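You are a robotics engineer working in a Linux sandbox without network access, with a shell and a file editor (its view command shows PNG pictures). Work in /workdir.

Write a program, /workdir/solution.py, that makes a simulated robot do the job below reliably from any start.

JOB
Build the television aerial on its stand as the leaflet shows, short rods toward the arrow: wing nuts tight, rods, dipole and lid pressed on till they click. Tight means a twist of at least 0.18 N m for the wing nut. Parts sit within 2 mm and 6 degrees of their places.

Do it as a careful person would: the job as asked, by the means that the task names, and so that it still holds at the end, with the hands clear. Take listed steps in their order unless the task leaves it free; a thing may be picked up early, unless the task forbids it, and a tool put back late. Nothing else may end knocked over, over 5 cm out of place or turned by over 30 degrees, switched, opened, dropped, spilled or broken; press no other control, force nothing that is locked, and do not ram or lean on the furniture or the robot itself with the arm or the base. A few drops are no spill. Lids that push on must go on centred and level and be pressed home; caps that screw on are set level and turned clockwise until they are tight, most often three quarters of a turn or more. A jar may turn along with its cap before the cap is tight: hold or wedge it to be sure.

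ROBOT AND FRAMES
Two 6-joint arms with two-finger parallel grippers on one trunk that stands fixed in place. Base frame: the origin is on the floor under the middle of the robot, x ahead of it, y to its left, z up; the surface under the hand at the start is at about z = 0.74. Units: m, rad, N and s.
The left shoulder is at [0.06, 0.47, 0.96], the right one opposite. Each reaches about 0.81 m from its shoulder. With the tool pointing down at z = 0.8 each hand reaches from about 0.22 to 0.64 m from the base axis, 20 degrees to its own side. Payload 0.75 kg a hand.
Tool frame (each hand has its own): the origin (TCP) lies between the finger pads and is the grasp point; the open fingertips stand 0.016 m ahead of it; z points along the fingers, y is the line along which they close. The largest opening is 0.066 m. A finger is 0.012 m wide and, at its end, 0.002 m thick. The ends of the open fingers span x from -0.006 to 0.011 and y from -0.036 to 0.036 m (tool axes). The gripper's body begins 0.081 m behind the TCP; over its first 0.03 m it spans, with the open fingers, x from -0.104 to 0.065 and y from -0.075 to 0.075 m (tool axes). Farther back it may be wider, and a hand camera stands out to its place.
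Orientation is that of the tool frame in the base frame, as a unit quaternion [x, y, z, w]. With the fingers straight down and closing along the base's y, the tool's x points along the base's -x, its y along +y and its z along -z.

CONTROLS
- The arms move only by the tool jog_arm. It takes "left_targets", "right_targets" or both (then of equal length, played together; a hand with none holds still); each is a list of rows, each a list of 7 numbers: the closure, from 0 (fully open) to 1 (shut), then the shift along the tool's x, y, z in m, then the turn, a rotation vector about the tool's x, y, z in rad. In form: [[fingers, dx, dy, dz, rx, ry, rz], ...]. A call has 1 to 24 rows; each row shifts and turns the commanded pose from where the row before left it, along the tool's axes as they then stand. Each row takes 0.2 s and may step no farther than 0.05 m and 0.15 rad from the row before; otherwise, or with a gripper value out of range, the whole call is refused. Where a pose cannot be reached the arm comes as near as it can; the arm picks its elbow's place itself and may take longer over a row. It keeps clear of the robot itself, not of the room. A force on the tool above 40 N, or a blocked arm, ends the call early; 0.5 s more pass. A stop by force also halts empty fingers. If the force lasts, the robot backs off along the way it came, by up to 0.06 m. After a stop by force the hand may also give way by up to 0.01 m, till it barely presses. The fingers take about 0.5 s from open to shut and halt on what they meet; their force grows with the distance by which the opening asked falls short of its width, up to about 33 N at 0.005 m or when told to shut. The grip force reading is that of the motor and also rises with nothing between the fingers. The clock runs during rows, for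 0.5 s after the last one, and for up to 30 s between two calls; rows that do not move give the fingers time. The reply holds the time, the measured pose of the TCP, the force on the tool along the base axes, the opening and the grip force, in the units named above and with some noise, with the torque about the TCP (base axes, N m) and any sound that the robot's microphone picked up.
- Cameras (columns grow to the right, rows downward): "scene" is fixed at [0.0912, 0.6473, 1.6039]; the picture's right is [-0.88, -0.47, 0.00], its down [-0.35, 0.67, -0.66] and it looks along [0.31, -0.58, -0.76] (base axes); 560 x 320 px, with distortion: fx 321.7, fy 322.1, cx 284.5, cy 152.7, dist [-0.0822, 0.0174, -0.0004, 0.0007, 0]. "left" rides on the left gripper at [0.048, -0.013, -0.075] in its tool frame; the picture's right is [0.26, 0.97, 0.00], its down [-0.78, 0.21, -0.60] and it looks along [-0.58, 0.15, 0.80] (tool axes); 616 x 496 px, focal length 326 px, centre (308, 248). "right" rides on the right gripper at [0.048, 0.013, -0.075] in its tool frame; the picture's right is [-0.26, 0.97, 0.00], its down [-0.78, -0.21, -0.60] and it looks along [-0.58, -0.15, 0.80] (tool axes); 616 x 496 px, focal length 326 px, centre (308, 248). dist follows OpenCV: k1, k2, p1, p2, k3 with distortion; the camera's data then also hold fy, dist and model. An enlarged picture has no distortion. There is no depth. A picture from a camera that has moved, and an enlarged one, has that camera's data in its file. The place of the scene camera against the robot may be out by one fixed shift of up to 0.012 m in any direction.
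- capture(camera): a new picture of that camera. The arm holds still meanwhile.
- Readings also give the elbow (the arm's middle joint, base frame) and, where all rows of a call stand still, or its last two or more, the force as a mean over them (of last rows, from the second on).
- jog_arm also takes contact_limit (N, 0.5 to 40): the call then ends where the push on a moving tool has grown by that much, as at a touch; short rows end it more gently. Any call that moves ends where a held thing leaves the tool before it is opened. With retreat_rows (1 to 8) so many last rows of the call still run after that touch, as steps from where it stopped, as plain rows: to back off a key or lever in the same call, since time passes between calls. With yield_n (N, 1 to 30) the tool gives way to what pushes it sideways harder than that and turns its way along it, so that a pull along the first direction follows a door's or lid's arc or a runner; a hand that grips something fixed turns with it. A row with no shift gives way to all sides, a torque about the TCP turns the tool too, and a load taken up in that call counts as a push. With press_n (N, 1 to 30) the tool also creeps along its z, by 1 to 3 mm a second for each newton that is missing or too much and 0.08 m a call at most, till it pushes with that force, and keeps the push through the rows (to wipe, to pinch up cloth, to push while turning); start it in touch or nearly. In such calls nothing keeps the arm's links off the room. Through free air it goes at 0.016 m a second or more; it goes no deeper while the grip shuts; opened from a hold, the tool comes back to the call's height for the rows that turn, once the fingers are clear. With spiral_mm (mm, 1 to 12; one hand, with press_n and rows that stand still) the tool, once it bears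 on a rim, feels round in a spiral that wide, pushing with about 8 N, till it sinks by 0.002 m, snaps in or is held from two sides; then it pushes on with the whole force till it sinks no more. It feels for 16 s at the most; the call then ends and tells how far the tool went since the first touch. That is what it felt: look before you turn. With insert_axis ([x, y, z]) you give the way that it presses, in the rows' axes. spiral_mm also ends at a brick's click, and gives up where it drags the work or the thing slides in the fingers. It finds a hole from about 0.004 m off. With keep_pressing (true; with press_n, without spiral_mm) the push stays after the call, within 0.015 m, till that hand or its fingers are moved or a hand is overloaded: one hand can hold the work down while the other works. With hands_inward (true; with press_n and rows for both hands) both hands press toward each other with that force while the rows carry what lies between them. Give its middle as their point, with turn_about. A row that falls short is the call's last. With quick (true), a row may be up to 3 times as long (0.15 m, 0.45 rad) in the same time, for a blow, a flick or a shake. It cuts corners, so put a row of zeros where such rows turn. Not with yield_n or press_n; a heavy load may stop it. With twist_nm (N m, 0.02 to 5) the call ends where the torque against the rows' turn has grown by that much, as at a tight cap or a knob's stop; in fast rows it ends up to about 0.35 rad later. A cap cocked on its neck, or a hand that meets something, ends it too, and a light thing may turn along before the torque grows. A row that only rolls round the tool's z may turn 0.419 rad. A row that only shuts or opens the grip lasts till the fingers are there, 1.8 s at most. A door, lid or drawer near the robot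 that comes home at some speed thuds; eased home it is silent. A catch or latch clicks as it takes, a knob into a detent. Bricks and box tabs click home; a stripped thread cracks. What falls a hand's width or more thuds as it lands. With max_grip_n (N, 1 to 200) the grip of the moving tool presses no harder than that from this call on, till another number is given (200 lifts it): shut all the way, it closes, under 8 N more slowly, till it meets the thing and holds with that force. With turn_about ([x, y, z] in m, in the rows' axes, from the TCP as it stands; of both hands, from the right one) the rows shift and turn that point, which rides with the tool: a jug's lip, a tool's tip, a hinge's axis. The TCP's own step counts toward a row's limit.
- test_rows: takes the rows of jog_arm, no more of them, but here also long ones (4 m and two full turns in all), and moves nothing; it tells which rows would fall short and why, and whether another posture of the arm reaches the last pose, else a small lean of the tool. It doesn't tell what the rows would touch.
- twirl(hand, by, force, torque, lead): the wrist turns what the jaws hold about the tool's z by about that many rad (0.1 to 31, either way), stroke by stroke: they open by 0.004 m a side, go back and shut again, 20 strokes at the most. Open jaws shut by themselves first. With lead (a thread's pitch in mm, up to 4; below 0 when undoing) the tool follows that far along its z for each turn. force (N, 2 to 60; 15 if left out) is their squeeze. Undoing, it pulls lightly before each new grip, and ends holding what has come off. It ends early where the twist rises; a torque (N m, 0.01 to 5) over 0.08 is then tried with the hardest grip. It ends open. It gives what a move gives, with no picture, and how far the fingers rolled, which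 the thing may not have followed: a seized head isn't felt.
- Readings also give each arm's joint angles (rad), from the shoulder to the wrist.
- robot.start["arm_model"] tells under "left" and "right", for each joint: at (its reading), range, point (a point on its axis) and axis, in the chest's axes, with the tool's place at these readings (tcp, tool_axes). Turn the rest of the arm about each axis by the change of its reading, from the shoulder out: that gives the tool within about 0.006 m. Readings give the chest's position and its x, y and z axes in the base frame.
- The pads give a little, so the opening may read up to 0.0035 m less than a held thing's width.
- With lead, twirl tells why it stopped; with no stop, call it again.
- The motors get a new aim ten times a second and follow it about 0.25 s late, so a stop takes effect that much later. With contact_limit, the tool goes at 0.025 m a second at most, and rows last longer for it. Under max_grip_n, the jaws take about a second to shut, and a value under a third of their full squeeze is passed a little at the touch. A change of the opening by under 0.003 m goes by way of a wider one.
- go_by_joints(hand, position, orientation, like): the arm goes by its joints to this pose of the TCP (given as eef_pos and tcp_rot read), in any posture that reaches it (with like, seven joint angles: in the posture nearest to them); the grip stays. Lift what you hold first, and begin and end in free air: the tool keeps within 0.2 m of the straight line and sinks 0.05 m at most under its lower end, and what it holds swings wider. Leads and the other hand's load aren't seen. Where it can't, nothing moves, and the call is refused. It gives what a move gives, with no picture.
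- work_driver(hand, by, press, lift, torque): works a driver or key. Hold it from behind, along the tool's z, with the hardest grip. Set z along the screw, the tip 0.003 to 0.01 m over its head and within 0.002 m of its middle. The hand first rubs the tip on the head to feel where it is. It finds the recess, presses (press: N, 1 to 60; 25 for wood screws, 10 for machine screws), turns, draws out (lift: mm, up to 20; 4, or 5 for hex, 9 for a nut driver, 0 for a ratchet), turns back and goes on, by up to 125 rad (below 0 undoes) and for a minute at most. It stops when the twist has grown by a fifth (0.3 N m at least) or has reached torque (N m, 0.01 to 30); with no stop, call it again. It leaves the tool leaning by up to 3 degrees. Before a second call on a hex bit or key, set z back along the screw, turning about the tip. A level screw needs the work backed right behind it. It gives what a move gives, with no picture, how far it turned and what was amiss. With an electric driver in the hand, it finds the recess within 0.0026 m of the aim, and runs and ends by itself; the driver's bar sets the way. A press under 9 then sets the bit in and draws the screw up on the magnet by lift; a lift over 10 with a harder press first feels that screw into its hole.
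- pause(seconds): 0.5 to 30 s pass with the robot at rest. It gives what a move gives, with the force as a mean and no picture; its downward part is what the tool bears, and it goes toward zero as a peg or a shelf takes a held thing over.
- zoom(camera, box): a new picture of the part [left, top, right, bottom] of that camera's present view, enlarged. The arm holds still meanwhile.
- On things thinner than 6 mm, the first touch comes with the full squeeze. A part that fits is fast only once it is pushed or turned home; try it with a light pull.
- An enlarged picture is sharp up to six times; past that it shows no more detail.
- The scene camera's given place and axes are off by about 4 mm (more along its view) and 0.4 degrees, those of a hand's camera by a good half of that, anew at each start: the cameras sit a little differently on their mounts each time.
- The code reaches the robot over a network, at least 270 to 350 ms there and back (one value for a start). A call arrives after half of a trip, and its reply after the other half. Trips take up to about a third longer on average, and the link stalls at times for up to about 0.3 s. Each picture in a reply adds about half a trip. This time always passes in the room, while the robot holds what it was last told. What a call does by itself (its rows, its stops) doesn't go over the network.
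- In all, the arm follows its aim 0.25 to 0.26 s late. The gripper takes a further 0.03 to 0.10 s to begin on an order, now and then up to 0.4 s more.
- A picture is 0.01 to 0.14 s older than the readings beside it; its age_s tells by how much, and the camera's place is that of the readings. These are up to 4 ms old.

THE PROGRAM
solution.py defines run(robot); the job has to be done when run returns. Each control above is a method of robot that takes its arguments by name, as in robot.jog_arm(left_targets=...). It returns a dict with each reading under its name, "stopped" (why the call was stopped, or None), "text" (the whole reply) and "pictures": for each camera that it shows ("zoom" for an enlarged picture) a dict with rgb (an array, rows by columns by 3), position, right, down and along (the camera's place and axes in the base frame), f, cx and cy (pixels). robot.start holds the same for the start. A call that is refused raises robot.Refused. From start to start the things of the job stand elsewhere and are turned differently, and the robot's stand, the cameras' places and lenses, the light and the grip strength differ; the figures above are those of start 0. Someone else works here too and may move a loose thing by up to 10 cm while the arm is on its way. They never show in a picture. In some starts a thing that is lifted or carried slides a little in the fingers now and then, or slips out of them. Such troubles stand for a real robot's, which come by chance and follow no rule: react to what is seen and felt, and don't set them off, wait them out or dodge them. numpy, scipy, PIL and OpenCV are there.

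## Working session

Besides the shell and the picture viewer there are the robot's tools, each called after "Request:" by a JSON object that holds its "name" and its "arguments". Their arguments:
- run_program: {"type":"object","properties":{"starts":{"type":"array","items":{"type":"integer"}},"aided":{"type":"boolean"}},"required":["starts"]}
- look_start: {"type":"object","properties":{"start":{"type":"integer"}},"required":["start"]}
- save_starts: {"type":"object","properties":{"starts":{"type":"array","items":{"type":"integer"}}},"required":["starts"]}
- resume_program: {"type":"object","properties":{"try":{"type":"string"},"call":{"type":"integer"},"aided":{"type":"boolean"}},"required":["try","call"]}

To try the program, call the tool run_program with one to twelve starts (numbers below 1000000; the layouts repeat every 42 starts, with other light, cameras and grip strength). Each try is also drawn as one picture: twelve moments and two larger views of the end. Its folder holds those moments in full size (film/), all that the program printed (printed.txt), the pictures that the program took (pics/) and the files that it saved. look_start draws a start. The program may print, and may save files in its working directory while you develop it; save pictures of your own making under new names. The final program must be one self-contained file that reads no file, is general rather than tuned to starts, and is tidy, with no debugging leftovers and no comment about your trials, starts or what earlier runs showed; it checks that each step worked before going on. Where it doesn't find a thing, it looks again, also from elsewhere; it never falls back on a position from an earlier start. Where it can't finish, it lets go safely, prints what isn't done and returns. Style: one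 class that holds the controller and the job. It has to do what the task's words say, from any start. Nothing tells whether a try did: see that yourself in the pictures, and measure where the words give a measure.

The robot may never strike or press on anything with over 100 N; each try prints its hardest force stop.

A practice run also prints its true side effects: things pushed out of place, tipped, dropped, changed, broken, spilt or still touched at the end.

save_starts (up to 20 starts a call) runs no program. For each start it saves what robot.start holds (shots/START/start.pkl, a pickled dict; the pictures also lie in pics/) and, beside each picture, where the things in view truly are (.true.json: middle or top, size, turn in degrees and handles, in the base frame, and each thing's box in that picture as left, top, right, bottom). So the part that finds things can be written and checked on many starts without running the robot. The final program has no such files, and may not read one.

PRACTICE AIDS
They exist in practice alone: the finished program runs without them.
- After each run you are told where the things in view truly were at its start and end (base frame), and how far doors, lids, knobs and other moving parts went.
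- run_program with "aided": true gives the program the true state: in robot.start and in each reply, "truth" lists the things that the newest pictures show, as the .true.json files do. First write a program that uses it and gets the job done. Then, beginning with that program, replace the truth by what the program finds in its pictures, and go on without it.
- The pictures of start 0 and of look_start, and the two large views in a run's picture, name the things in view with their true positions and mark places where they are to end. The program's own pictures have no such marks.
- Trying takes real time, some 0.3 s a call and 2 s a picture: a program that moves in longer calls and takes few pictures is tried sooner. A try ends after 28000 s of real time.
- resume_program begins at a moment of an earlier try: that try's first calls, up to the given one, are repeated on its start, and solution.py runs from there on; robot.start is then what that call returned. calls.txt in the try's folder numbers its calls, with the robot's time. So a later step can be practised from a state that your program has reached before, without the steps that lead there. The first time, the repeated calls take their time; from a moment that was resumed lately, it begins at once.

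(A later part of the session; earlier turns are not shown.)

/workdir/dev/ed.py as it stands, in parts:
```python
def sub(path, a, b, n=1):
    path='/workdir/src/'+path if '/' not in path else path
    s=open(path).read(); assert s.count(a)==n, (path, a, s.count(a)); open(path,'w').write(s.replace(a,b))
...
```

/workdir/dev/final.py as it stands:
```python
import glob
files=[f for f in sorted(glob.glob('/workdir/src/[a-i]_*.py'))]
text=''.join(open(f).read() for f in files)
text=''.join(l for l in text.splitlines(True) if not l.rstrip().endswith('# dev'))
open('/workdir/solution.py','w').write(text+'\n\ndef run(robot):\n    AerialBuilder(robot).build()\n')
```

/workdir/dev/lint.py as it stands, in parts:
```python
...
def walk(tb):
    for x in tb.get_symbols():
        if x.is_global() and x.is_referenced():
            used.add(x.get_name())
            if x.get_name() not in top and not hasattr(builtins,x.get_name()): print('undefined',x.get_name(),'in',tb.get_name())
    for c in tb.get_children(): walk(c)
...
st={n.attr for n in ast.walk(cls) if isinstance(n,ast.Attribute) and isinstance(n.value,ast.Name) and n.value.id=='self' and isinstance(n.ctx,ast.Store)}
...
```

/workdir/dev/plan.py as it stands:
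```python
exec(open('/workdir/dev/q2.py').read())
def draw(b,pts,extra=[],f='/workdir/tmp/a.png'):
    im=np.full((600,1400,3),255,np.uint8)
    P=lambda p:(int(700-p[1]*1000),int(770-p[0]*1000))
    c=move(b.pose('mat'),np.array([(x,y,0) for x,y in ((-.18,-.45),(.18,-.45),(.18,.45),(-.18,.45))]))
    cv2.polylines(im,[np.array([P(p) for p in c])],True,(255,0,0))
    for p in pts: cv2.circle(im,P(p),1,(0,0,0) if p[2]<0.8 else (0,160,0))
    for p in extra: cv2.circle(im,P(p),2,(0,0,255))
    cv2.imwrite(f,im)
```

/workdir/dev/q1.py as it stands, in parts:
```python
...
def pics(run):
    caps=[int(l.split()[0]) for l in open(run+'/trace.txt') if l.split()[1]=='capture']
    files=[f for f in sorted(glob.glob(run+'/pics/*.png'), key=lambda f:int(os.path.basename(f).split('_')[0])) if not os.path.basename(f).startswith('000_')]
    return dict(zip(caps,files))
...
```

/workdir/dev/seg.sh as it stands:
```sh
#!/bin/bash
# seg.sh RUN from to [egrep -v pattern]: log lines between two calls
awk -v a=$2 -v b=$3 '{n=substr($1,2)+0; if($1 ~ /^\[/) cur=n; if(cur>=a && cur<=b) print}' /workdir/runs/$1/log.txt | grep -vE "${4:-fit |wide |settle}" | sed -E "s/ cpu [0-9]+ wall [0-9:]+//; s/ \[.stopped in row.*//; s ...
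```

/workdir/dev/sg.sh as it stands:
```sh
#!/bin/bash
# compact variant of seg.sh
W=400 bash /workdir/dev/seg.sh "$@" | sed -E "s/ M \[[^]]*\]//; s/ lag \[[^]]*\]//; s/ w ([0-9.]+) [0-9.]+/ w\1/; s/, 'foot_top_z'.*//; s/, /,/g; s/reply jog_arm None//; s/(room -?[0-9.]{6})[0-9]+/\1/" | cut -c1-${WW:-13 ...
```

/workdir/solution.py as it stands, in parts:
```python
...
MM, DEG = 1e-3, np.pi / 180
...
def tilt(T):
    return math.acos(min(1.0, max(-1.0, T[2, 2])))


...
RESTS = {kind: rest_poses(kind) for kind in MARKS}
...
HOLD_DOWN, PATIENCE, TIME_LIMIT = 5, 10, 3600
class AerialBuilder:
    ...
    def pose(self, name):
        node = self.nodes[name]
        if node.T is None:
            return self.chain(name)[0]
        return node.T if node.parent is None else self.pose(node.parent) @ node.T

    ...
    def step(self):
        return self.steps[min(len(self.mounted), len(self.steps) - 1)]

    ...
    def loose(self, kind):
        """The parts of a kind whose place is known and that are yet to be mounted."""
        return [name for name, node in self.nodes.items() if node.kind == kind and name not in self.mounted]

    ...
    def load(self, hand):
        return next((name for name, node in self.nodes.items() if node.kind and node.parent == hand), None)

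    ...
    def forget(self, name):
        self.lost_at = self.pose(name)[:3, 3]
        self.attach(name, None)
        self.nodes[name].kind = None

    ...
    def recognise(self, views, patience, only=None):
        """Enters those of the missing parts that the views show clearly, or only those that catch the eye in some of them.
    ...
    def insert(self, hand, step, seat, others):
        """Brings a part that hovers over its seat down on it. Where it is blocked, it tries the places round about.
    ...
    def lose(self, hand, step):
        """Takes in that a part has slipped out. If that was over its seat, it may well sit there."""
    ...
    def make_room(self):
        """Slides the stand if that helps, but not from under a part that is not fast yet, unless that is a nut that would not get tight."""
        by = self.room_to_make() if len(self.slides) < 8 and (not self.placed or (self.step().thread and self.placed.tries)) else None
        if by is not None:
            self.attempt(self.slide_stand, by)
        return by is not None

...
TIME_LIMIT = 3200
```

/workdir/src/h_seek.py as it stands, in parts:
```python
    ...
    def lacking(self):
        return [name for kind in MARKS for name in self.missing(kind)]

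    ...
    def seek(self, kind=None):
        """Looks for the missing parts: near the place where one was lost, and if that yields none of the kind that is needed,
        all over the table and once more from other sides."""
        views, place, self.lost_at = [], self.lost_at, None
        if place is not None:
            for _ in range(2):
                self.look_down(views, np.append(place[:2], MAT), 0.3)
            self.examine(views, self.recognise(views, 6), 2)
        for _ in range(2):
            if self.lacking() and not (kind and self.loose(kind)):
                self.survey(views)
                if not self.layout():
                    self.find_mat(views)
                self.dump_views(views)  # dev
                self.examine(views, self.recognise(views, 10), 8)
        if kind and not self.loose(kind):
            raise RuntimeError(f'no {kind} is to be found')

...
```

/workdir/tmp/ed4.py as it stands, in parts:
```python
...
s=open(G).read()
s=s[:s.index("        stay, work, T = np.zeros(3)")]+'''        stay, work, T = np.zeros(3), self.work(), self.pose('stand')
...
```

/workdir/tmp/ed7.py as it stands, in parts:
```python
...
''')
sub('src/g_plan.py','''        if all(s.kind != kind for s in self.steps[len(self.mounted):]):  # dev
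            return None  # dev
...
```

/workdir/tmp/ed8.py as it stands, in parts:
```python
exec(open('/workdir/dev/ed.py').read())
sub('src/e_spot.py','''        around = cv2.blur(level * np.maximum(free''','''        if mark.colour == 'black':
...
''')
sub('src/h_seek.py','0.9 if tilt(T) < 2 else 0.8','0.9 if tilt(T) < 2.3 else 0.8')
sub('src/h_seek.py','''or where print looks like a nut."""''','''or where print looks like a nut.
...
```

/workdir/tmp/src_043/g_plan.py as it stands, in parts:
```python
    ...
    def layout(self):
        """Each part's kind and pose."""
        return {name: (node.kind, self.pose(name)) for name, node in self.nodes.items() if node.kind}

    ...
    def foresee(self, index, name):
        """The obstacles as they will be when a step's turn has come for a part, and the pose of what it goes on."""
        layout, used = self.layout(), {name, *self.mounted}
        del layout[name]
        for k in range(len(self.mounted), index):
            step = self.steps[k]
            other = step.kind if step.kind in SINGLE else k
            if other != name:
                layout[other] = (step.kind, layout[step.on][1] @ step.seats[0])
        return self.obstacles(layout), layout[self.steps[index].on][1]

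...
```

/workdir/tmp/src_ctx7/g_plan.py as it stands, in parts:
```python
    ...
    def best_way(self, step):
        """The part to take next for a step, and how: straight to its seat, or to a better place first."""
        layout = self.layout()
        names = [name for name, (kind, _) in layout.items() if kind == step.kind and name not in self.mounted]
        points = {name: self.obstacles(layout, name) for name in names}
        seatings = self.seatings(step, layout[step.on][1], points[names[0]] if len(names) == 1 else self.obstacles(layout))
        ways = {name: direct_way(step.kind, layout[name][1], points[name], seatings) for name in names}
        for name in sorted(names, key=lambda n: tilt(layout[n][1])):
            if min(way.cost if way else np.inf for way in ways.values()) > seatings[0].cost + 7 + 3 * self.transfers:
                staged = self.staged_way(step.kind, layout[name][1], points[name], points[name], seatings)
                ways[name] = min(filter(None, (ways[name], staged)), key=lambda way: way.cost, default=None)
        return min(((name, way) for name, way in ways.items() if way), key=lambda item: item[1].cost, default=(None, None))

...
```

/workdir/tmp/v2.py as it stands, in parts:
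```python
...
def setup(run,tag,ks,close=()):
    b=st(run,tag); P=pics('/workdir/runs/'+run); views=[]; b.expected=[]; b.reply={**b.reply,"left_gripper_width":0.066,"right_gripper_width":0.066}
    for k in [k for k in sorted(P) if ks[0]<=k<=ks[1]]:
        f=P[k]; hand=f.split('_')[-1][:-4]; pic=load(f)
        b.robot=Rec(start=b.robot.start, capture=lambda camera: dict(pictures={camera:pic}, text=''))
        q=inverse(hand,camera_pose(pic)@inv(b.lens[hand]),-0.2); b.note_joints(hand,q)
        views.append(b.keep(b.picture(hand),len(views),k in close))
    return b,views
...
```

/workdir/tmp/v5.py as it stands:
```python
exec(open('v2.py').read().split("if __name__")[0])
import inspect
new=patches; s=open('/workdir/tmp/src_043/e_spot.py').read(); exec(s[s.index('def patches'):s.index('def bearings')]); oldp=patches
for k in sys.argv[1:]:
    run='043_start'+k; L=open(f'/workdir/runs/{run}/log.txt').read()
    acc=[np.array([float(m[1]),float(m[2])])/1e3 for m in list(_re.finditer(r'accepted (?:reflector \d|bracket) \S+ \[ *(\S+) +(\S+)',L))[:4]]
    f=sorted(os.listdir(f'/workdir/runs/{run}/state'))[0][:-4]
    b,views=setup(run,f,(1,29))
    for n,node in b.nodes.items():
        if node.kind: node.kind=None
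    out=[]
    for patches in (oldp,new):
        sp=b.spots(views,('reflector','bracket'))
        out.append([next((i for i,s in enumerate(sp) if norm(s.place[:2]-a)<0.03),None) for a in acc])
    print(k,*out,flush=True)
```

```bash
cd /workdir; for x in "46 779" "46 835" "50 225" "53 614" "53 930" "64 995"; do set -- $x; grep -hE "^\[($2|$(($2-1)))\]" runs/043_start$1/log.txt | grep -E "RESYNC|reply" | cut -c1-150; done; WW=140 bash dev/sg.sh 043_start42 812 935 " fit | wide |settle|relaxed|spot|likeness|travel|gripped|vantages|doubt|grasp err" | head -24; WW=140 bash dev/sg.sh 043_start76 812 830 " fit | wide |settle|relaxed|spot|likeness" | head -14
```

```text
[779]    reply jog_arm stopped in row 11 (right hand): the held thing left the tool; the commanded pose is now the measured one ['stopped in row 11 (r
[835]    reply jog_arm stopped in row 24 (left hand): the held thing left the tool; the commanded pose is now the measured one ['stopped in row 24 (le
[225]    RESYNC left [-0.03  0.05 -0.08 -0.01  0.01 -0.03]
[614]    RESYNC left [-0.01  0.04 -0.08 -0.01  0.04  0.01]
[930]    reply jog_arm stopped in row 10 (left hand): the held thing left the tool; the commanded pose is now the measured one ['stopped in row 10 (le
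[995]    RESYNC right [ 0.    0.04 -0.08  0.03  0.04  0.  ]
[812] accepted nut 3 0.42 [381.8 186.8 758.5] yaw 137.8 up [32.5 35.3] 4 low 747
[812] WAY nut 3 left 23.0 staged (0,0)
[816] take nut 3 left change [-0.1 1.2 0.4 -1.5 -0. -1.2] opening 0.045 lean 13 True
[822] push F [-0.2,-2.6,7.6] w0.0451 tool [384.3 191. 764.6]
[826] in hand 3 deeper 1.1
[829] SET DOWN nut 3 True False [378.3 103.2 755.] yaw -0.1 up [-0.6 -57.1] lean 41
[844] accepted nut 3 1.48 [377.6 101.3 745.8] yaw 12.2 up [-1.5 -57.3] 3 low 738
[844] WAY nut 3 left 7.9 staged (0,0)
[848] take nut 3 left change [2.7 5.6 -1.4 1. 0.3 3.4] opening 0.045 lean 18 True
[855] reply jog_arm stopped in row 2 (left hand): the held thing left the tool
[855] SETBACK RuntimeError('the nut 3 has slipped out') 
[857]  ['heard: thud']
[901] accepted nut 3 0.35 [375. 143.9 742.9] yaw -153.5 up [-47.6 30.2] 2 low 731
[901] WAY nut 3 left 8.0 staged (0,0)
[904] take nut 3 left change [12.3 -5.6 -2.2 5.4 -12.2 22.8] opening 0.045 lean 30 True
[904] WAY nut 3 left 9.9 staged (14,0)
[906] take nut 3 left change [0.1 13.5 0.6 25.9 -2.1 -7.] opening 0.046 lean 47 True
[906] WAY nut 3 left 13.9 staged (14,0)
[909] take nut 3 left change [-0.6 0.1 -0.1 -0.9 0.7 -0.2] opening 0.045 lean 45 True
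[919] in hand 13 deeper 11.8
[923] SET DOWN nut 3 True False [379.6 227.7 750.7] yaw -176.2 up [12.2 28.5] lean 44
[934] accepted nut 3 0.59 [378.9 225.2 744.4] yaw -174.3 up [3.3 -1.4] 1 low 744
[934] WAY nut 3 left 0.0 direct (0,0)
[814] grasp error [-1.1 -0.3 0.9 -0. -0.2 -0.4]
[816] gripped F [-5.4,-1.9,2.9] w0.0552 tool [738.4 -234.6 765.]
[818] in hand 0 deeper -0.1
[818] travel right 50 spare -1.6 34
[818] CHECKPOINT stuck t 1412.0
[818] SETBACK RuntimeError('no free way for the hand') 
[820] travel right 49 spare -1.5 34
[820] CHECKPOINT stuck t 1417.8
[820] SETBACK RuntimeError('no free way for the hand') 
[822] travel right 44 spare -1.2 34
[822] CHECKPOINT stuck t 1423.0
[822] SETBACK RuntimeError('no free way for the hand') 
[824] travel right 52 spare -1.1 34
[828] SET DOWN lid True False [354.6 -210. 747.1] yaw -89.6 up [0. 0.] lean 41
```

```bash
cd /workdir/tmp; grep -c "expected" ../src/i_job.py; sed -i 's/views=\[\]; b.reply/views=[]; b.expected=[]; b.reply/' v2.py; (timeout 50 python3 v5.py 42 43 45 46 50 53 > o3.txt 2>&1 & timeout 50 python3 v5.py 55 57 58 60 64 76 > o4.txt 2>&1; wait); cat o3.txt o4.txt | tail -14
```

```text
2
42 [0, 3, 6, 25] [0, 3, 1, 18]
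43 [0, 4, 14, 14] [0, 3, 15, 15]
45 [0, 3, 7, 19] [2, 0, 7, 17]
46 [0, 4, 9, 89] [0, 6, 11, 22]
50 [0, 3, 7, 16] [1, 5, 12, 7]
53 [0, 6, 10, 39] [0, 5, 6, 21]
55 [0, 8, 22, 12] [2, 10, 13, 11]
57 [0, 5, 12, 6] [0, 5, 13, 5]
58 [0, 4, 9, 18] [0, 7, 3, 17]
60 [0, 2, 3, 19] [5, 0, 1, 19]
64 [0, 5, 13, 15] [1, 14, 7, 19]
76 [0, 0, 8, 14] [0, 0, 11, 8]
```

```bash
cd /workdir/tmp; cat > v6.py <<'E'
exec(open('v2.py').read().split("if __name__")[0])
print([(round(tilt(T)/DEG)) for T in RESTS['nut']])
f=[x for x in sorted(os.listdir('/workdir/runs/043_start55/state')) if 'hover nut 3' in x][0][:-4]
b=st('043_start55',f); b.lose('left',b.step()); print(b.placed,b.load('left'),b.nodes['nut 3'].parent,b.nodes['nut 3'].kind,b.make_room())
P=pics('/workdir/runs/043_start42'); ks=[k for k in sorted(P) if 407<k<428]
b,views=setup('043_start42','0390_done bracket',(408,421),ks[2:]); b.forget('nut 3'); b.expected=[('nut',np.array([0.378,0.178,0.75]))]
b.recognise(views,3,views[2:]); print(b.loose('nut'),round(tilt(b.pose('nut 3'))/DEG))
E
timeout 40 python3 v6.py; cd ..; rm -rf tmp/src_044; cp -r src tmp/src_044; python3 dev/final.py; python3 dev/lint.py; python3 - <<'E'
import ast
t=ast.parse(open('/workdir/solution.py').read())
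for f in ast.walk(t):
    if isinstance(f,ast.FunctionDef):
        N=[n for n in ast.walk(f) if isinstance(n,ast.Name)]
        u=({n.id for n in N if isinstance(n.ctx,ast.Store)}|{a.arg for a in f.args.args})-{n.id for n in N if isinstance(n.ctx,ast.Load)}-{'_','self'}
        if u: print(f.name,u)
import sys; sys.path.insert(0,'/workdir'); import solution; print(solution.TIME_LIMIT)
E
grep -nE "log\(|state\(|checkpoint|truth|# dev|open\(|start [0-9]" solution.py | head; tail -14 solution.py
```

```text
[0, 90, 180, 117]
namespace(name='nut 3', hand=None, tries=0) None boom nut False
['nut 3'] 119
unused globals []
double []
unknown attrs set() clash set() unused {'build', '__init__'}
foresee {'used'}
3600
        any(self.attempt(self.park, hand) for _ in range(5))

    def build(self):
        """Does the steps in their order, and tells what is left undone."""
        if any(self.attempt(self.prepare) for _ in range(3)):
            all(self.complete() for _ in LEAFLET)
        for hand in HANDS:
            self.retire(hand)
        left = [step.kind for step in self.steps[len(self.mounted):]] + ['a click'] * self.unlatched()
        print('not done: ' + ', '.join(left) if left else 'the aerial is built')


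def run(robot):
    AerialBuilder(robot).build()
```

```bash
cd /workdir; python3 - <<'E'
exec(open('/workdir/dev/ed.py').read())
sub('src/g_plan.py','layout, used = self.layout(), {name, *self.mounted}','layout = self.layout()')
sub('src/h_seek.py',"if self.lacking() and not (kind and self.loose(kind)):","if self.lacking() and not (kind and self.loose(kind)) and self.reply['time_s'] < TIME_LIMIT:")
E
python3 dev/final.py; python3 dev/lint.py; cp solution.py tmp/final_044.py
```

```text
unused globals []
double []
unknown attrs set() clash set() unused {'__init__', 'build'}
```

Request:
{"name": "run_program", "arguments": {"starts": [111,117,124,125,128,131,135,138,139,143,147,150], "aided": false}}

```text
start 111: the program ran to its end; ended at 2065 s after 879 calls; force stops 0; side effects: none; picture: runs/044_start111/film.png
truly, at the start (base frame, m): aerial stand middle [0.46, -0.085, 0.803], turned -90.0 degrees; aerial boom middle [0.285, -0.087, 0.761], turned -90.0 degrees; boom clamp middle [0.582, -0.155, 0.753], turned -63.0 degrees; reflector bracket middle [0.355, 0.13, 0.793], turned -90.0 degrees; balun board middle [0.473, -0.568, 0.75], turned 39.0 degrees; wing nut middle [0.621, 0.227, 0.749], turned -141.0 degrees; wing nut middle [0.36, -0.045, 0.756], turned 143.0 degrees; wing nut middle [0.384, 0.02, 0.756], turned -116.0 degrees; folded dipole middle [0.355, -0.23, 0.761], turned 0.0 degrees; dipole lid middle [0.521, -0.306, 0.759], turned -135.0 degrees; reflector rod middle [0.445, 0.335, 0.758], turned -90.0 degrees; reflector rod middle [0.445, 0.288, 0.758], turned -90.0 degrees; reflector rod middle [0.445, 0.241, 0.758], turned -90.0 degrees; long director rod middle [0.34, -0.411, 0.758], turned -90.0 degrees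; long director rod middle [0.542, -0.543, 0.756], turned -173.0 degrees; medium director rod middle [0.34, -0.458, 0.758], turned -90.0 degrees
truly, at the end (base frame, m): aerial stand middle [0.468, -0.089, 0.803], turned -93.0 degrees; aerial boom middle [0.468, -0.092, 0.846], turned -94.0 degrees; boom clamp middle [0.468, -0.079, 0.844], turned -94.0 degrees; reflector bracket middle [0.483, 0.14, 0.884], turned -94.0 degrees; balun board middle [0.473, -0.568, 0.75], turned 39.0 degrees; folded dipole middle [0.359, -0.073, 0.802], turned 86.0 degrees; dipole lid middle [0.521, -0.306, 0.759], turned -135.0 degrees; reflector rod middle [0.445, 0.335, 0.758], turned -90.0 degrees; reflector rod middle [0.445, 0.288, 0.758], turned -90.0 degrees; reflector rod middle [0.445, 0.241, 0.758], turned -90.0 degrees; long director rod middle [0.34, -0.411, 0.758], turned -90.0 degrees; long director rod middle [0.542, -0.543, 0.756], turned -173.0 degrees; medium director rod middle [0.34, -0.458, 0.758], turned -90.0 degrees; medium director rod middle [0.347, -0.568, 0.751], turned 97.0 degrees; short director rod middle [0.525, -0.411, 0.758], turned -90.0 degrees; short director rod middle [0.325, -0.505, 0.758], turned -90.0 degrees
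not done: dipole, balun, lid, reflector, reflector, reflector, red, red, yellow, yellow, green, green

start 117: the program ran to its end; ended at 2084 s after 1123 calls; force stops 0; side effects: none; picture: runs/044_start117/film.png
truly, at the start (base frame, m): aerial stand middle [0.51, -0.035, 0.803], turned -90.0 degrees; aerial boom middle [0.335, -0.037, 0.761], turned -90.0 degrees; boom clamp middle [0.414, 0.014, 0.753], turned -19.0 degrees; reflector bracket middle [0.405, 0.181, 0.793], turned -90.0 degrees; balun board middle [0.614, -0.3, 0.757], turned 118.0 degrees; wing nut middle [0.621, 0.133, 0.756], turned -93.0 degrees; wing nut middle [0.403, 0.438, 0.746], turned -170.0 degrees; wing nut middle [0.615, 0.064, 0.756], turned 14.0 degrees; folded dipole middle [0.405, -0.18, 0.761], turned 0.0 degrees; dipole lid middle [0.458, -0.483, 0.759], turned 167.0 degrees; reflector rod middle [0.427, 0.379, 0.758], turned 92.0 degrees; reflector rod middle [0.458, 0.319, 0.758], turned 89.0 degrees; reflector rod middle [0.495, 0.291, 0.758], turned -90.0 degrees; long director rod middle [0.39, -0.361, 0.758], turned -90.0 degrees; long director rod middle [0.586, -0.504, 0.751], turned -41.0 degrees; medium director rod middle [0.39, -0.408, 0.758], turned -90.0 degrees
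truly, at the end (base frame, m): aerial stand middle [0.508, -0.076, 0.803], turned -90.0 degrees; aerial boom middle [0.509, -0.078, 0.846], turned -91.0 degrees; reflector bracket middle [0.513, 0.154, 0.884], turned -91.0 degrees; wing nut middle [0.514, 0.199, 0.86], turned -35.0 degrees; folded dipole middle [0.511, 0.059, 0.852], turned -91.0 degrees; dipole lid middle [0.511, 0.059, 0.872], turned -91.0 degrees; reflector rod middle [0.513, 0.158, 0.866], turned -91.0 degrees; reflector rod middle [0.513, 0.134, 0.9], turned 88.0 degrees; reflector rod middle [0.512, 0.111, 0.934], turned -92.0 degrees; long director rod middle [0.508, -0.136, 0.85], turned -90.0 degrees; medium director rod middle [0.507, -0.191, 0.85], turned -91.0 degrees; medium director rod middle [0.505, -0.246, 0.85], turned -91.0 degrees; short director rod middle [0.503, -0.356, 0.85], turned -91.0 degrees; short director rod middle [0.504, -0.301, 0.85], turned 89.0 degrees; yellow cloth middle [0.561, 0.591, 0.758]
the aerial is built

start 124: the program ran to its end; ended at 2692 s after 1630 calls; force stops 0; side effects: none; picture: runs/044_start124/film.png
truly, at the start (base frame, m): aerial stand middle [0.51, 0.065, 0.803], turned -90.0 degrees; aerial boom middle [0.335, 0.063, 0.761], turned -90.0 degrees; boom clamp middle [0.405, 0.14, 0.753], turned -90.0 degrees; reflector bracket middle [0.405, 0.28, 0.793], turned -90.0 degrees; balun board middle [0.612, 0.107, 0.757], turned 81.0 degrees; wing nut middle [0.47, 0.267, 0.756], turned -65.0 degrees; wing nut middle [0.608, 0.021, 0.756], turned -18.0 degrees; wing nut middle [0.645, 0.201, 0.756], turned 100.0 degrees; folded dipole middle [0.413, -0.089, 0.761], turned 179.0 degrees; dipole lid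 middle [0.494, -0.25, 0.759], turned 8.0 degrees; reflector rod middle [0.495, 0.485, 0.758], turned -90.0 degrees; reflector rod middle [0.495, 0.438, 0.758], turned -90.0 degrees; reflector rod middle [0.495, 0.391, 0.758], turned -90.0 degrees; long director rod middle [0.381, -0.47, 0.751], turned 73.0 degrees; long director rod middle [0.56, -0.355, 0.758], turned -90.0 degrees; medium director rod middle [0.39, -0.308, 0.758], turned -90.0 degrees
truly, at the end (base frame, m): aerial stand middle [0.401, -0.029, 0.803], turned -88.0 degrees; aerial boom middle [0.401, -0.031, 0.846], turned -90.0 degrees; boom clamp middle [0.401, -0.019, 0.844], turned 90.0 degrees; reflector bracket middle [0.399, 0.202, 0.884], turned -90.0 degrees; balun board middle [0.4, 0.107, 0.87], turned -90.0 degrees; wing nut middle [0.402, -0.044, 0.859], turned -48.0 degrees; wing nut middle [0.399, 0.246, 0.86], turned -179.0 degrees; wing nut middle [0.4, 0.006, 0.859], turned -27.0 degrees; folded dipole middle [0.4, 0.106, 0.852], turned -90.0 degrees; dipole lid middle [0.499, -0.211, 0.759], turned 0.0 degrees; reflector rod middle [0.495, 0.485, 0.758], turned -90.0 degrees; reflector rod middle [0.495, 0.438, 0.758], turned -90.0 degrees; reflector rod middle [0.495, 0.391, 0.758], turned -90.0 degrees; long director rod middle [0.381, -0.47, 0.751], turned 73.0 degrees; long director rod middle [0.56, -0.355, 0.758], turned -90.0 degrees; medium director rod middle [0.39, -0.308, 0.758], turned -90.0 degrees
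not done: lid, reflector, reflector, reflector, red, red, yellow, yellow, green, green

start 125: the program ran to its end; ended at 2607 s after 1393 calls; force stops 0; side effects: none; picture: runs/044_start125/film.png
truly, at the start (base frame, m): aerial stand middle [0.471, 0.173, 0.803], turned 99.0 degrees; aerial boom middle [0.285, 0.113, 0.761], turned -90.0 degrees; boom clamp middle [0.355, 0.19, 0.753], turned -90.0 degrees; reflector bracket middle [0.355, 0.33, 0.793], turned -90.0 degrees; balun board middle [0.342, -0.198, 0.757], turned -104.0 degrees; wing nut middle [0.655, 0.391, 0.749], turned 146.0 degrees; folded dipole middle [0.355, -0.03, 0.761], turned 0.0 degrees; dipole lid middle [0.498, -0.124, 0.759], turned -151.0 degrees; reflector rod middle [0.445, 0.535, 0.758], turned -90.0 degrees; reflector rod middle [0.445, 0.488, 0.758], turned -90.0 degrees; reflector rod middle [0.445, 0.441, 0.758], turned -90.0 degrees; long director rod middle [0.45, -0.453, 0.751], turned 135.0 degrees; long director rod middle [0.592, -0.292, 0.758], turned 93.0 degrees; medium director rod middle [0.34, -0.258, 0.758], turned -90.0 degrees; medium director rod middle [0.52, -0.258, 0.758], turned -90.0 degrees; short director rod middle [0.663, -0.163, 0.751], turned 106.0 degrees
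truly, at the end (base frame, m): aerial stand middle [0.474, 0.172, 0.803], turned 100.0 degrees; aerial boom middle [0.474, 0.174, 0.846], turned 99.0 degrees; boom clamp middle [0.476, 0.162, 0.844], turned 100.0 degrees; reflector bracket middle [0.512, -0.055, 0.884], turned 99.0 degrees; folded dipole middle [0.496, 0.038, 0.852], turned -81.0 degrees; dipole lid middle [0.496, 0.038, 0.872], turned 99.0 degrees; reflector rod middle [0.512, -0.06, 0.866], turned -81.0 degrees; reflector rod middle [0.504, -0.012, 0.934], turned 100.0 degrees; reflector rod middle [0.508, -0.036, 0.9], turned 100.0 degrees; long director rod middle [0.487, 0.094, 0.85], turned -81.0 degrees; long director rod middle [0.465, 0.231, 0.85], turned 100.0 degrees; medium director rod middle [0.456, 0.285, 0.85], turned -81.0 degrees; medium director rod middle [0.447, 0.339, 0.85], turned -80.0 degrees; short director rod middle [0.43, 0.448, 0.85], turned -80.0 degrees; short director rod middle [0.438, 0.393, 0.85], turned 99.0 degrees; yellow cloth middle [0.511, 0.741, 0.758]
the aerial is built

start 128: the program ran to its end; ended at 1699 s after 927 calls; force stops 0; side effects: none; picture: runs/044_start128/film.png
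truly, at the start (base frame, m): aerial stand middle [0.46, 0.115, 0.803], turned -90.0 degrees; aerial boom middle [0.285, 0.113, 0.761], turned -90.0 degrees; boom clamp middle [0.337, 0.207, 0.753], turned -95.0 degrees; reflector bracket middle [0.355, 0.33, 0.793], turned -90.0 degrees; balun board middle [0.585, 0.104, 0.757], turned -14.0 degrees; wing nut middle [0.542, 0.171, 0.756], turned -105.0 degrees; wing nut middle [0.588, 0.338, 0.756], turned 28.0 degrees; wing nut middle [0.416, 0.372, 0.756], turned 33.0 degrees; folded dipole middle [0.355, -0.03, 0.761], turned 0.0 degrees; dipole lid middle [0.578, -0.057, 0.759], turned -175.0 degrees; reflector rod middle [0.406, 0.58, 0.751], turned -90.0 degrees; reflector rod middle [0.466, 0.525, 0.758], turned 96.0 degrees; reflector rod middle [0.445, 0.441, 0.758], turned -90.0 degrees; long director rod middle [0.34, -0.211, 0.758], turned -90.0 degrees; long director rod middle [0.614, -0.214, 0.751], turned -3.0 degrees; medium director rod middle [0.36, -0.251, 0.758], turned -94.0 degrees
truly, at the end (base frame, m): aerial stand middle [0.458, 0.118, 0.803], turned -90.0 degrees; aerial boom middle [0.458, 0.115, 0.846], turned -90.0 degrees; boom clamp middle [0.458, 0.127, 0.844], turned 90.0 degrees; reflector bracket middle [0.457, 0.348, 0.884], turned -90.0 degrees; wing nut middle [0.458, 0.153, 0.859], turned -180.0 degrees; wing nut middle [0.458, 0.103, 0.859], turned -39.0 degrees; wing nut middle [0.457, 0.392, 0.86], turned -175.0 degrees; folded dipole middle [0.457, 0.252, 0.852], turned 90.0 degrees; reflector rod middle [0.457, 0.353, 0.866], turned -90.0 degrees; long director rod middle [0.458, 0.057, 0.85], turned 90.0 degrees; long director rod middle [0.458, 0.195, 0.85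], turned 90.0 degrees; medium director rod middle [0.458, 0.002, 0.85], turned 90.0 degrees; medium director rod middle [0.458, -0.053, 0.85], turned 91.0 degrees; short director rod middle [0.459, -0.163, 0.85], turned -89.0 degrees; short director rod middle [0.459, -0.108, 0.85], turned 90.0 degrees
the aerial is built

start 131: the program ran to its end; ended at 1880 s after 987 calls; force stops 0; side effects: none; picture: runs/044_start131/film.png
truly, at the start (base frame, m): aerial stand middle [0.46, 0.015, 0.803], turned -90.0 degrees; aerial boom middle [0.285, 0.013, 0.761], turned -90.0 degrees; boom clamp middle [0.542, 0.095, 0.753], turned -77.0 degrees; reflector bracket middle [0.355, 0.23, 0.793], turned -90.0 degrees; balun board middle [0.576, -0.063, 0.757], turned 146.0 degrees; wing nut middle [0.372, 0.05, 0.756], turned 37.0 degrees; wing nut middle [0.513, 0.28, 0.756], turned -81.0 degrees; wing nut middle [0.543, 0.463, 0.756], turned 4.0 degrees; folded dipole middle [0.355, -0.13, 0.761], turned 0.0 degrees; dipole lid middle [0.397, -0.505, 0.752], turned -150.0 degrees; reflector rod middle [0.445, 0.435, 0.758], turned -90.0 degrees; reflector rod middle [0.445, 0.388, 0.758], turned -90.0 degrees; reflector rod middle [0.445, 0.341, 0.758], turned -90.0 degrees; long director rod middle [0.314, -0.471, 0.751], turned 176.0 degrees; long director rod middle [0.575, -0.406, 0.758], turned -94.0 degrees; medium director rod middle [0.553, -0.268, 0.758], turned -83.0 degrees
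truly, at the end (base frame, m): aerial stand middle [0.459, 0.044, 0.803], turned -90.0 degrees; aerial boom middle [0.459, 0.041, 0.846], turned -90.0 degrees; boom clamp middle [0.459, 0.053, 0.844], turned -90.0 degrees; reflector bracket middle [0.46, 0.273, 0.884], turned -91.0 degrees; wing nut middle [0.459, 0.029, 0.859], turned -109.0 degrees; wing nut middle [0.461, 0.318, 0.86], turned -174.0 degrees; wing nut middle [0.459, 0.079, 0.859], turned 127.0 degrees; folded dipole middle [0.46, 0.178, 0.852], turned 90.0 degrees; dipole lid middle [0.46, 0.178, 0.872], turned -90.0 degrees; reflector rod middle [0.46, 0.229, 0.934], turned 90.0 degrees; reflector rod middle [0.46, 0.277, 0.866], turned -90.0 degrees; reflector rod middle [0.46, 0.253, 0.9], turned -90.0 degrees; long director rod middle [0.46, 0.121, 0.85], turned -90.0 degrees; long director rod middle [0.459, -0.017, 0.85], turned -90.0 degrees; medium director rod middle [0.458, -0.127, 0.85], turned 90.0 degrees; medium director rod middle [0.458, -0.072, 0.85], turned 90.0 degrees
the aerial is built

start 135: the program ran to its end; ended at 2238 s after 1286 calls; force stops 0; side effects: none; picture: runs/044_start135/film.png
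truly, at the start (base frame, m): aerial stand middle [0.46, 0.015, 0.803], turned -90.0 degrees; aerial boom middle [0.265, 0.052, 0.761], turned 90.0 degrees; boom clamp middle [0.362, 0.115, 0.753], turned -22.0 degrees; reflector bracket middle [0.355, 0.23, 0.793], turned -90.0 degrees; balun board middle [0.581, -0.148, 0.757], turned 142.0 degrees; wing nut middle [0.504, 0.307, 0.756], turned 10.0 degrees; wing nut middle [0.557, 0.15, 0.756], turned 14.0 degrees; wing nut middle [0.588, 0.103, 0.756], turned 143.0 degrees; folded dipole middle [0.355, -0.13, 0.761], turned 0.0 degrees; dipole lid middle [0.533, -0.478, 0.752], turned 53.0 degrees; reflector rod middle [0.445, 0.435, 0.758], turned -90.0 degrees; reflector rod middle [0.445, 0.388, 0.758], turned -90.0 degrees; reflector rod middle [0.445, 0.341, 0.758], turned -90.0 degrees; long director rod middle [0.34, -0.311, 0.758], turned -90.0 degrees; long director rod middle [0.51, -0.405, 0.758], turned -90.0 degrees; medium director rod middle [0.34, -0.358, 0.758], turned -90.0 degrees
truly, at the end (base frame, m): aerial stand middle [0.45, 0.053, 0.803], turned -89.0 degrees; aerial boom middle [0.45, 0.05, 0.846], turned -89.0 degrees; boom clamp middle [0.449, 0.062, 0.844], turned 91.0 degrees; reflector bracket middle [0.446, 0.282, 0.884], turned -89.0 degrees; wing nut middle [0.45, 0.038, 0.859], turned 81.0 degrees; wing nut middle [0.45, 0.088, 0.859], turned -12.0 degrees; folded dipole middle [0.447, 0.188, 0.852], turned 91.0 degrees; dipole lid middle [0.447, 0.188, 0.872], turned 91.0 degrees; reflector rod middle [0.446, 0.263, 0.9], turned -89.0 degrees; reflector rod middle [0.446, 0.287, 0.866], turned -89.0 degrees; reflector rod middle [0.446, 0.239, 0.934], turned -89.0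 degrees; long director rod middle [0.448, 0.131, 0.85], turned -89.0 degrees; long director rod middle [0.451, -0.007, 0.85], turned -89.0 degrees; medium director rod middle [0.452, -0.062, 0.85], turned 92.0 degrees; medium director rod middle [0.453, -0.117, 0.85], turned 91.0 degrees; short director rod middle [0.455, -0.227, 0.85], turned 92.0 degrees
the aerial is built

start 138: the program ran to its end; ended at 2426 s after 1232 calls; force stops 0; side effects: none; picture: runs/044_start138/film.png
truly, at the start (base frame, m): aerial stand middle [0.443, 0.035, 0.803], turned 92.0 degrees; aerial boom middle [0.285, 0.062, 0.761], turned -90.0 degrees; boom clamp middle [0.334, 0.131, 0.753], turned 109.0 degrees; reflector bracket middle [0.355, 0.28, 0.793], turned -90.0 degrees; balun board middle [0.529, -0.147, 0.757], turned 173.0 degrees; wing nut middle [0.553, 0.101, 0.756], turned 72.0 degrees; wing nut middle [0.587, 0.143, 0.756], turned -5.0 degrees; folded dipole middle [0.355, -0.08, 0.761], turned 0.0 degrees; dipole lid middle [0.45, -0.175, 0.759], turned -90.0 degrees; reflector rod middle [0.445, 0.485, 0.758], turned -90.0 degrees; reflector rod middle [0.481, 0.523, 0.751], turned 94.0 degrees; reflector rod middle [0.536, 0.435, 0.758], turned 92.0 degrees; long director rod middle [0.34, -0.261, 0.758], turned -90.0 degrees; long director rod middle [0.51, -0.355, 0.758], turned -90.0 degrees; medium director rod middle [0.639, -0.456, 0.751], turned -89.0 degrees; medium director rod middle [0.52, -0.308, 0.758], turned -90.0 degrees
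truly, at the end (base frame, m): aerial stand middle [0.443, 0.034, 0.803], turned 92.0 degrees; aerial boom middle [0.442, 0.037, 0.846], turned 92.0 degrees; boom clamp middle [0.443, 0.024, 0.844], turned -88.0 degrees; reflector bracket middle [0.45, -0.195, 0.884], turned 92.0 degrees; folded dipole middle [0.447, -0.101, 0.852], turned -88.0 degrees; dipole lid middle [0.447, -0.101, 0.872], turned 92.0 degrees; reflector rod middle [0.45, -0.2, 0.866], turned 92.0 degrees; reflector rod middle [0.449, -0.152, 0.934], turned 92.0 degrees; reflector rod middle [0.449, -0.176, 0.9], turned -88.0 degrees; long director rod middle [0.44, 0.094, 0.85], turned 92.0 degrees; long director rod middle [0.445, -0.044, 0.85], turned 92.0 degrees; medium director rod middle [0.436, 0.204, 0.85], turned 92.0 degrees; short director rod middle [0.435, 0.259, 0.85], turned 92.0 degrees; short director rod middle [0.433, 0.314, 0.85], turned 92.0 degrees; yellow cloth middle [0.511, 0.691, 0.758]
the aerial is built

start 139: the program ran to its end; ended at 1776 s after 971 calls; force stops 0; side effects: none; picture: runs/044_start139/film.png
truly, at the start (base frame, m): aerial stand middle [0.452, 0.124, 0.803], turned -90.0 degrees; aerial boom middle [0.277, 0.122, 0.761], turned -90.0 degrees; boom clamp middle [0.549, 0.013, 0.753], turned -28.0 degrees; reflector bracket middle [0.348, 0.34, 0.793], turned -90.0 degrees; balun board middle [0.56, 0.083, 0.757], turned -46.0 degrees; wing nut middle [0.481, 0.584, 0.751], turned -103.0 degrees; wing nut middle [0.498, 0.341, 0.756], turned 8.0 degrees; wing nut middle [0.539, 0.167, 0.756], turned -92.0 degrees; folded dipole middle [0.347, -0.021, 0.761], turned 0.0 degrees; dipole lid middle [0.595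, -0.266, 0.759], turned 140.0 degrees; reflector rod middle [0.438, 0.544, 0.758], turned -90.0 degrees; reflector rod middle [0.438, 0.497, 0.758], turned -90.0 degrees; reflector rod middle [0.566, 0.441, 0.758], turned 94.0 degrees; long director rod middle [0.438, -0.433, 0.751], turned -26.0 degrees; long director rod middle [0.47, -0.232, 0.758], turned 154.0 degrees; medium director rod middle [0.331, -0.249, 0.758], turned -90.0 degrees
truly, at the end (base frame, m): aerial stand middle [0.444, 0.129, 0.803], turned -88.0 degrees; aerial boom middle [0.444, 0.127, 0.846], turned -88.0 degrees; boom clamp middle [0.444, 0.14, 0.844], turned -88.0 degrees; reflector bracket middle [0.434, 0.361, 0.884], turned -88.0 degrees; folded dipole middle [0.438, 0.265, 0.852], turned 93.0 degrees; dipole lid middle [0.438, 0.265, 0.872], turned 92.0 degrees; reflector rod middle [0.435, 0.341, 0.9], turned -87.0 degrees; reflector rod middle [0.434, 0.365, 0.866], turned -87.0 degrees; reflector rod middle [0.436, 0.317, 0.934], turned -88.0 degrees; long director rod middle [0.447, 0.07, 0.85], turned 93.0 degrees; medium director rod middle [0.449, 0.015, 0.85], turned -88.0 degrees; medium director rod middle [0.452, -0.04, 0.85], turned 93.0 degrees; short director rod middle [0.456, -0.15, 0.85], turned -87.0 degrees; short director rod middle [0.454, -0.095, 0.85], turned 93.0 degrees
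the aerial is built

start 143: the program ran to its end; ended at 2257 s after 1226 calls; force stops 0; side effects: none; picture: runs/044_start143/film.png
truly, at the start (base frame, m): aerial stand middle [0.46, 0.115, 0.803], turned -90.0 degrees; aerial boom middle [0.285, 0.113, 0.761], turned -90.0 degrees; boom clamp middle [0.355, 0.19, 0.753], turned -90.0 degrees; reflector bracket middle [0.355, 0.33, 0.793], turned -90.0 degrees; balun board middle [0.585, -0.131, 0.757], turned 125.0 degrees; wing nut middle [0.528, 0.253, 0.756], turned 98.0 degrees; wing nut middle [0.435, 0.372, 0.756], turned -168.0 degrees; wing nut middle [0.377, 0.426, 0.756], turned 121.0 degrees; folded dipole middle [0.355, -0.03, 0.761], turned 0.0 degrees; dipole lid middle [0.462, -0.099, 0.759], turned 95.0 degrees; reflector rod middle [0.445, 0.535, 0.758], turned -90.0 degrees; reflector rod middle [0.577, 0.431, 0.758], turned 94.0 degrees; reflector rod middle [0.583, 0.24, 0.758], turned 2.0 degrees; long director rod middle [0.34, -0.211, 0.758], turned -90.0 degrees; long director rod middle [0.423, -0.3, 0.758], turned 95.0 degrees; medium director rod middle [0.34, -0.258, 0.758], turned -90.0 degrees
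truly, at the end (base frame, m): aerial stand middle [0.459, 0.116, 0.803], turned -90.0 degrees; aerial boom middle [0.459, 0.114, 0.846], turned -90.0 degrees; boom clamp middle [0.459, 0.126, 0.844], turned -90.0 degrees; reflector bracket middle [0.459, 0.347, 0.884], turned -90.0 degrees; wing nut middle [0.459, 0.391, 0.86], turned -95.0 degrees; wing nut middle [0.459, 0.151, 0.859], turned -65.0 degrees; wing nut middle [0.459, 0.101, 0.859], turned -167.0 degrees; folded dipole middle [0.459, 0.251, 0.852], turned 90.0 degrees; dipole lid middle [0.459, 0.251, 0.872], turned 90.0 degrees; reflector rod middle [0.459, 0.328, 0.9], turned -90.0 degrees; reflector rod middle [0.459, 0.352, 0.866], turned 90.0 degrees; reflector rod middle [0.459, 0.304, 0.934], turned 89.0 degrees; long director rod middle [0.459, 0.056, 0.85], turned -90.0 degrees; long director rod middle [0.459, 0.194, 0.85], turned 90.0 degrees; medium director rod middle [0.459, 0.001, 0.85], turned 90.0 degrees
the aerial is built

start 147: the program ran to its end; ended at 2003 s after 1164 calls; force stops 0; side effects: none; picture: runs/044_start147/film.png
truly, at the start (base frame, m): aerial stand middle [0.51, 0.115, 0.803], turned -90.0 degrees; aerial boom middle [0.335, 0.113, 0.761], turned -90.0 degrees; boom clamp middle [0.577, 0.315, 0.753], turned -6.0 degrees; reflector bracket middle [0.405, 0.331, 0.793], turned -90.0 degrees; balun board middle [0.533, -0.231, 0.757], turned 78.0 degrees; wing nut middle [0.463, 0.32, 0.756], turned 61.0 degrees; wing nut middle [0.417, 0.221, 0.756], turned 154.0 degrees; wing nut middle [0.625, 0.394, 0.756], turned 139.0 degrees; folded dipole middle [0.405, -0.03, 0.761], turned 0.0 degrees; dipole lid middle [0.483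, -0.146, 0.759], turned 61.0 degrees; reflector rod middle [0.495, 0.535, 0.758], turned -90.0 degrees; reflector rod middle [0.495, 0.488, 0.758], turned -90.0 degrees; reflector rod middle [0.495, 0.441, 0.758], turned -90.0 degrees; long director rod middle [0.39, -0.211, 0.758], turned -90.0 degrees; long director rod middle [0.651, -0.271, 0.756], turned 89.0 degrees; medium director rod middle [0.348, -0.276, 0.758], turned -86.0 degrees
truly, at the end (base frame, m): aerial stand middle [0.511, 0.117, 0.803], turned -90.0 degrees; aerial boom middle [0.51, 0.115, 0.846], turned -90.0 degrees; boom clamp middle [0.51, 0.126, 0.844], turned 90.0 degrees; reflector bracket middle [0.51, 0.348, 0.884], turned -90.0 degrees; wing nut middle [0.511, 0.152, 0.859], turned -78.0 degrees; wing nut middle [0.511, 0.102, 0.859], turned 133.0 degrees; folded dipole middle [0.51, 0.252, 0.852], turned 90.0 degrees; dipole lid middle [0.51, 0.252, 0.872], turned 90.0 degrees; reflector rod middle [0.51, 0.328, 0.9], turned -90.0 degrees; reflector rod middle [0.51, 0.352, 0.865], turned -90.0 degrees; long director rod middle [0.51, 0.195, 0.85], turned -90.0 degrees; long director rod middle [0.51, 0.057, 0.85], turned 90.0 degrees; medium director rod middle [0.51, 0.002, 0.85], turned 90.0 degrees; medium director rod middle [0.511, -0.053, 0.85], turned -90.0 degrees; short director rod middle [0.511, -0.108, 0.85], turned 90.0 degrees; short director rod middle [0.511, -0.163, 0.85], turned -90.0 degrees
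the aerial is built

start 150: the program ran to its end; ended at 629 s after 282 calls; force stops 0; side effects: none; picture: runs/044_start150/film.png
truly, at the start (base frame, m): aerial stand middle [0.51, 0.015, 0.803], turned -90.0 degrees; aerial boom middle [0.332, 0.222, 0.761], turned -90.0 degrees; boom clamp middle [0.381, 0.077, 0.753], turned 106.0 degrees; reflector bracket middle [0.405, 0.23, 0.793], turned -90.0 degrees; balun board middle [0.614, -0.054, 0.757], turned 130.0 degrees; wing nut middle [0.667, 0.306, 0.749], turned 140.0 degrees; wing nut middle [0.595, 0.211, 0.756], turned 96.0 degrees; wing nut middle [0.487, 0.269, 0.756], turned -50.0 degrees; folded dipole middle [0.405, -0.13, 0.761], turned 0.0 degrees; dipole lid middle [0.577, -0.204, 0.759], turned -131.0 degrees; reflector rod middle [0.495, 0.435, 0.758], turned -90.0 degrees; reflector rod middle [0.495, 0.388, 0.758], turned -90.0 degrees; reflector rod middle [0.495, 0.341, 0.758], turned -90.0 degrees; long director rod middle [0.39, -0.311, 0.758], turned -90.0 degrees; long director rod middle [0.637, -0.415, 0.758], turned -84.0 degrees; medium director rod middle [0.39, -0.358, 0.758], turned -90.0 degrees
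truly, at the end (base frame, m): aerial stand middle [0.479, 0.042, 0.803], turned -89.0 degrees; aerial boom middle [0.534, 0.04, 0.755], turned -89.0 degrees; boom clamp middle [0.325, 0.133, 0.753], turned 91.0 degrees; reflector bracket middle [0.405, 0.23, 0.793], turned -90.0 degrees; balun board middle [0.529, -0.361, 0.757], turned 1.0 degrees; folded dipole middle [0.405, -0.13, 0.761], turned 0.0 degrees; dipole lid middle [0.581, -0.204, 0.759], turned -131.0 degrees; reflector rod middle [0.495, 0.435, 0.758], turned -90.0 degrees; reflector rod middle [0.495, 0.388, 0.758], turned -90.0 degrees; reflector rod middle [0.495, 0.341, 0.758], turned -90.0 degrees; long director rod middle [0.39, -0.311, 0.758], turned -90.0 degrees; long director rod middle [0.637, -0.415, 0.758], turned -84.0 degrees; medium director rod middle [0.39, -0.358, 0.758], turned -90.0 degrees; medium director rod middle [0.663, -0.325, 0.756], turned 83.0 degrees; short director rod middle [0.309, -0.208, 0.758], turned 169.0 degrees; short director rod middle [0.414, -0.436, 0.756], turned -139.0 degrees
not done: clamp, nut, nut, bracket, nut, dipole, balun, lid, reflector, reflector, reflector, red, red, yellow, yellow, green, green
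```

```bash
cd /workdir; for r in 030 031 032 033 034 035 036 039 040; do n=$(ls -d runs/${r}_* 2>/dev/null | wc -l); d=$(ls -d runs/${r}_* 2>/dev/null | head -1); [ -f $d/log.txt ] && echo $r $n $(grep CHECKPOINT $d/log.txt | sed -n '1p;$p' | grep -o " t .*"); done; tail -2 runs/044_start150/calls.txt | cut -c1-150; cd tmp; python3 - <<'E'
import cv2,glob,numpy as np
rows=[]
for k,idx in ((150,None),(111,None),(124,None)):
    f=sorted(glob.glob(f'/workdir/runs/044_start{k}/pics/*t.png'),key=lambda s:int(s.split('/')[-1].split('_')[0]))
    sel={150:f[-24::2],111:f[-48::8],124:f[-48::8]}[k]
    ims=[]
    for p in sel:
        im=cv2.resize(cv2.imread(p),(260,210)); cv2.putText(im,f"{k} {p.split('/')[-1][:-4]}",(2,14),0,0.5,(0,255,255),2); ims.append(im)
    rows+=[np.hstack(ims[i:i+6]) for i in range(0,len(ims),6)]
cv2.imwrite('a.png',np.vstack(rows))
E
```

```text
030 2
031 1
032 4 t 78.4 cpu 57 wall 23:36:01 t 206.8 cpu 106 wall 23:38:33
033 4 t 138.3 cpu 74 wall 00:09:50 t 771.0 cpu 279 wall 00:25:46
034 1 t 1040.2 cpu 14 wall 00:53:02 t 1860.4 cpu 118 wall 01:12:36
035 8 t 116.5 cpu 51 wall 01:44:57 t 989.8 cpu 277 wall 02:05:33
036 12 t 114.7 cpu 57 wall 03:30:10 t 1651.6 cpu 402 wall 04:05:01
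039 1
040 4 t 145.3 cpu 40 wall 12:45:51 t 613.9 cpu 85 wall 12:55:48
281 627.0 s jog_arm
282 628.8 s jog_arm
```

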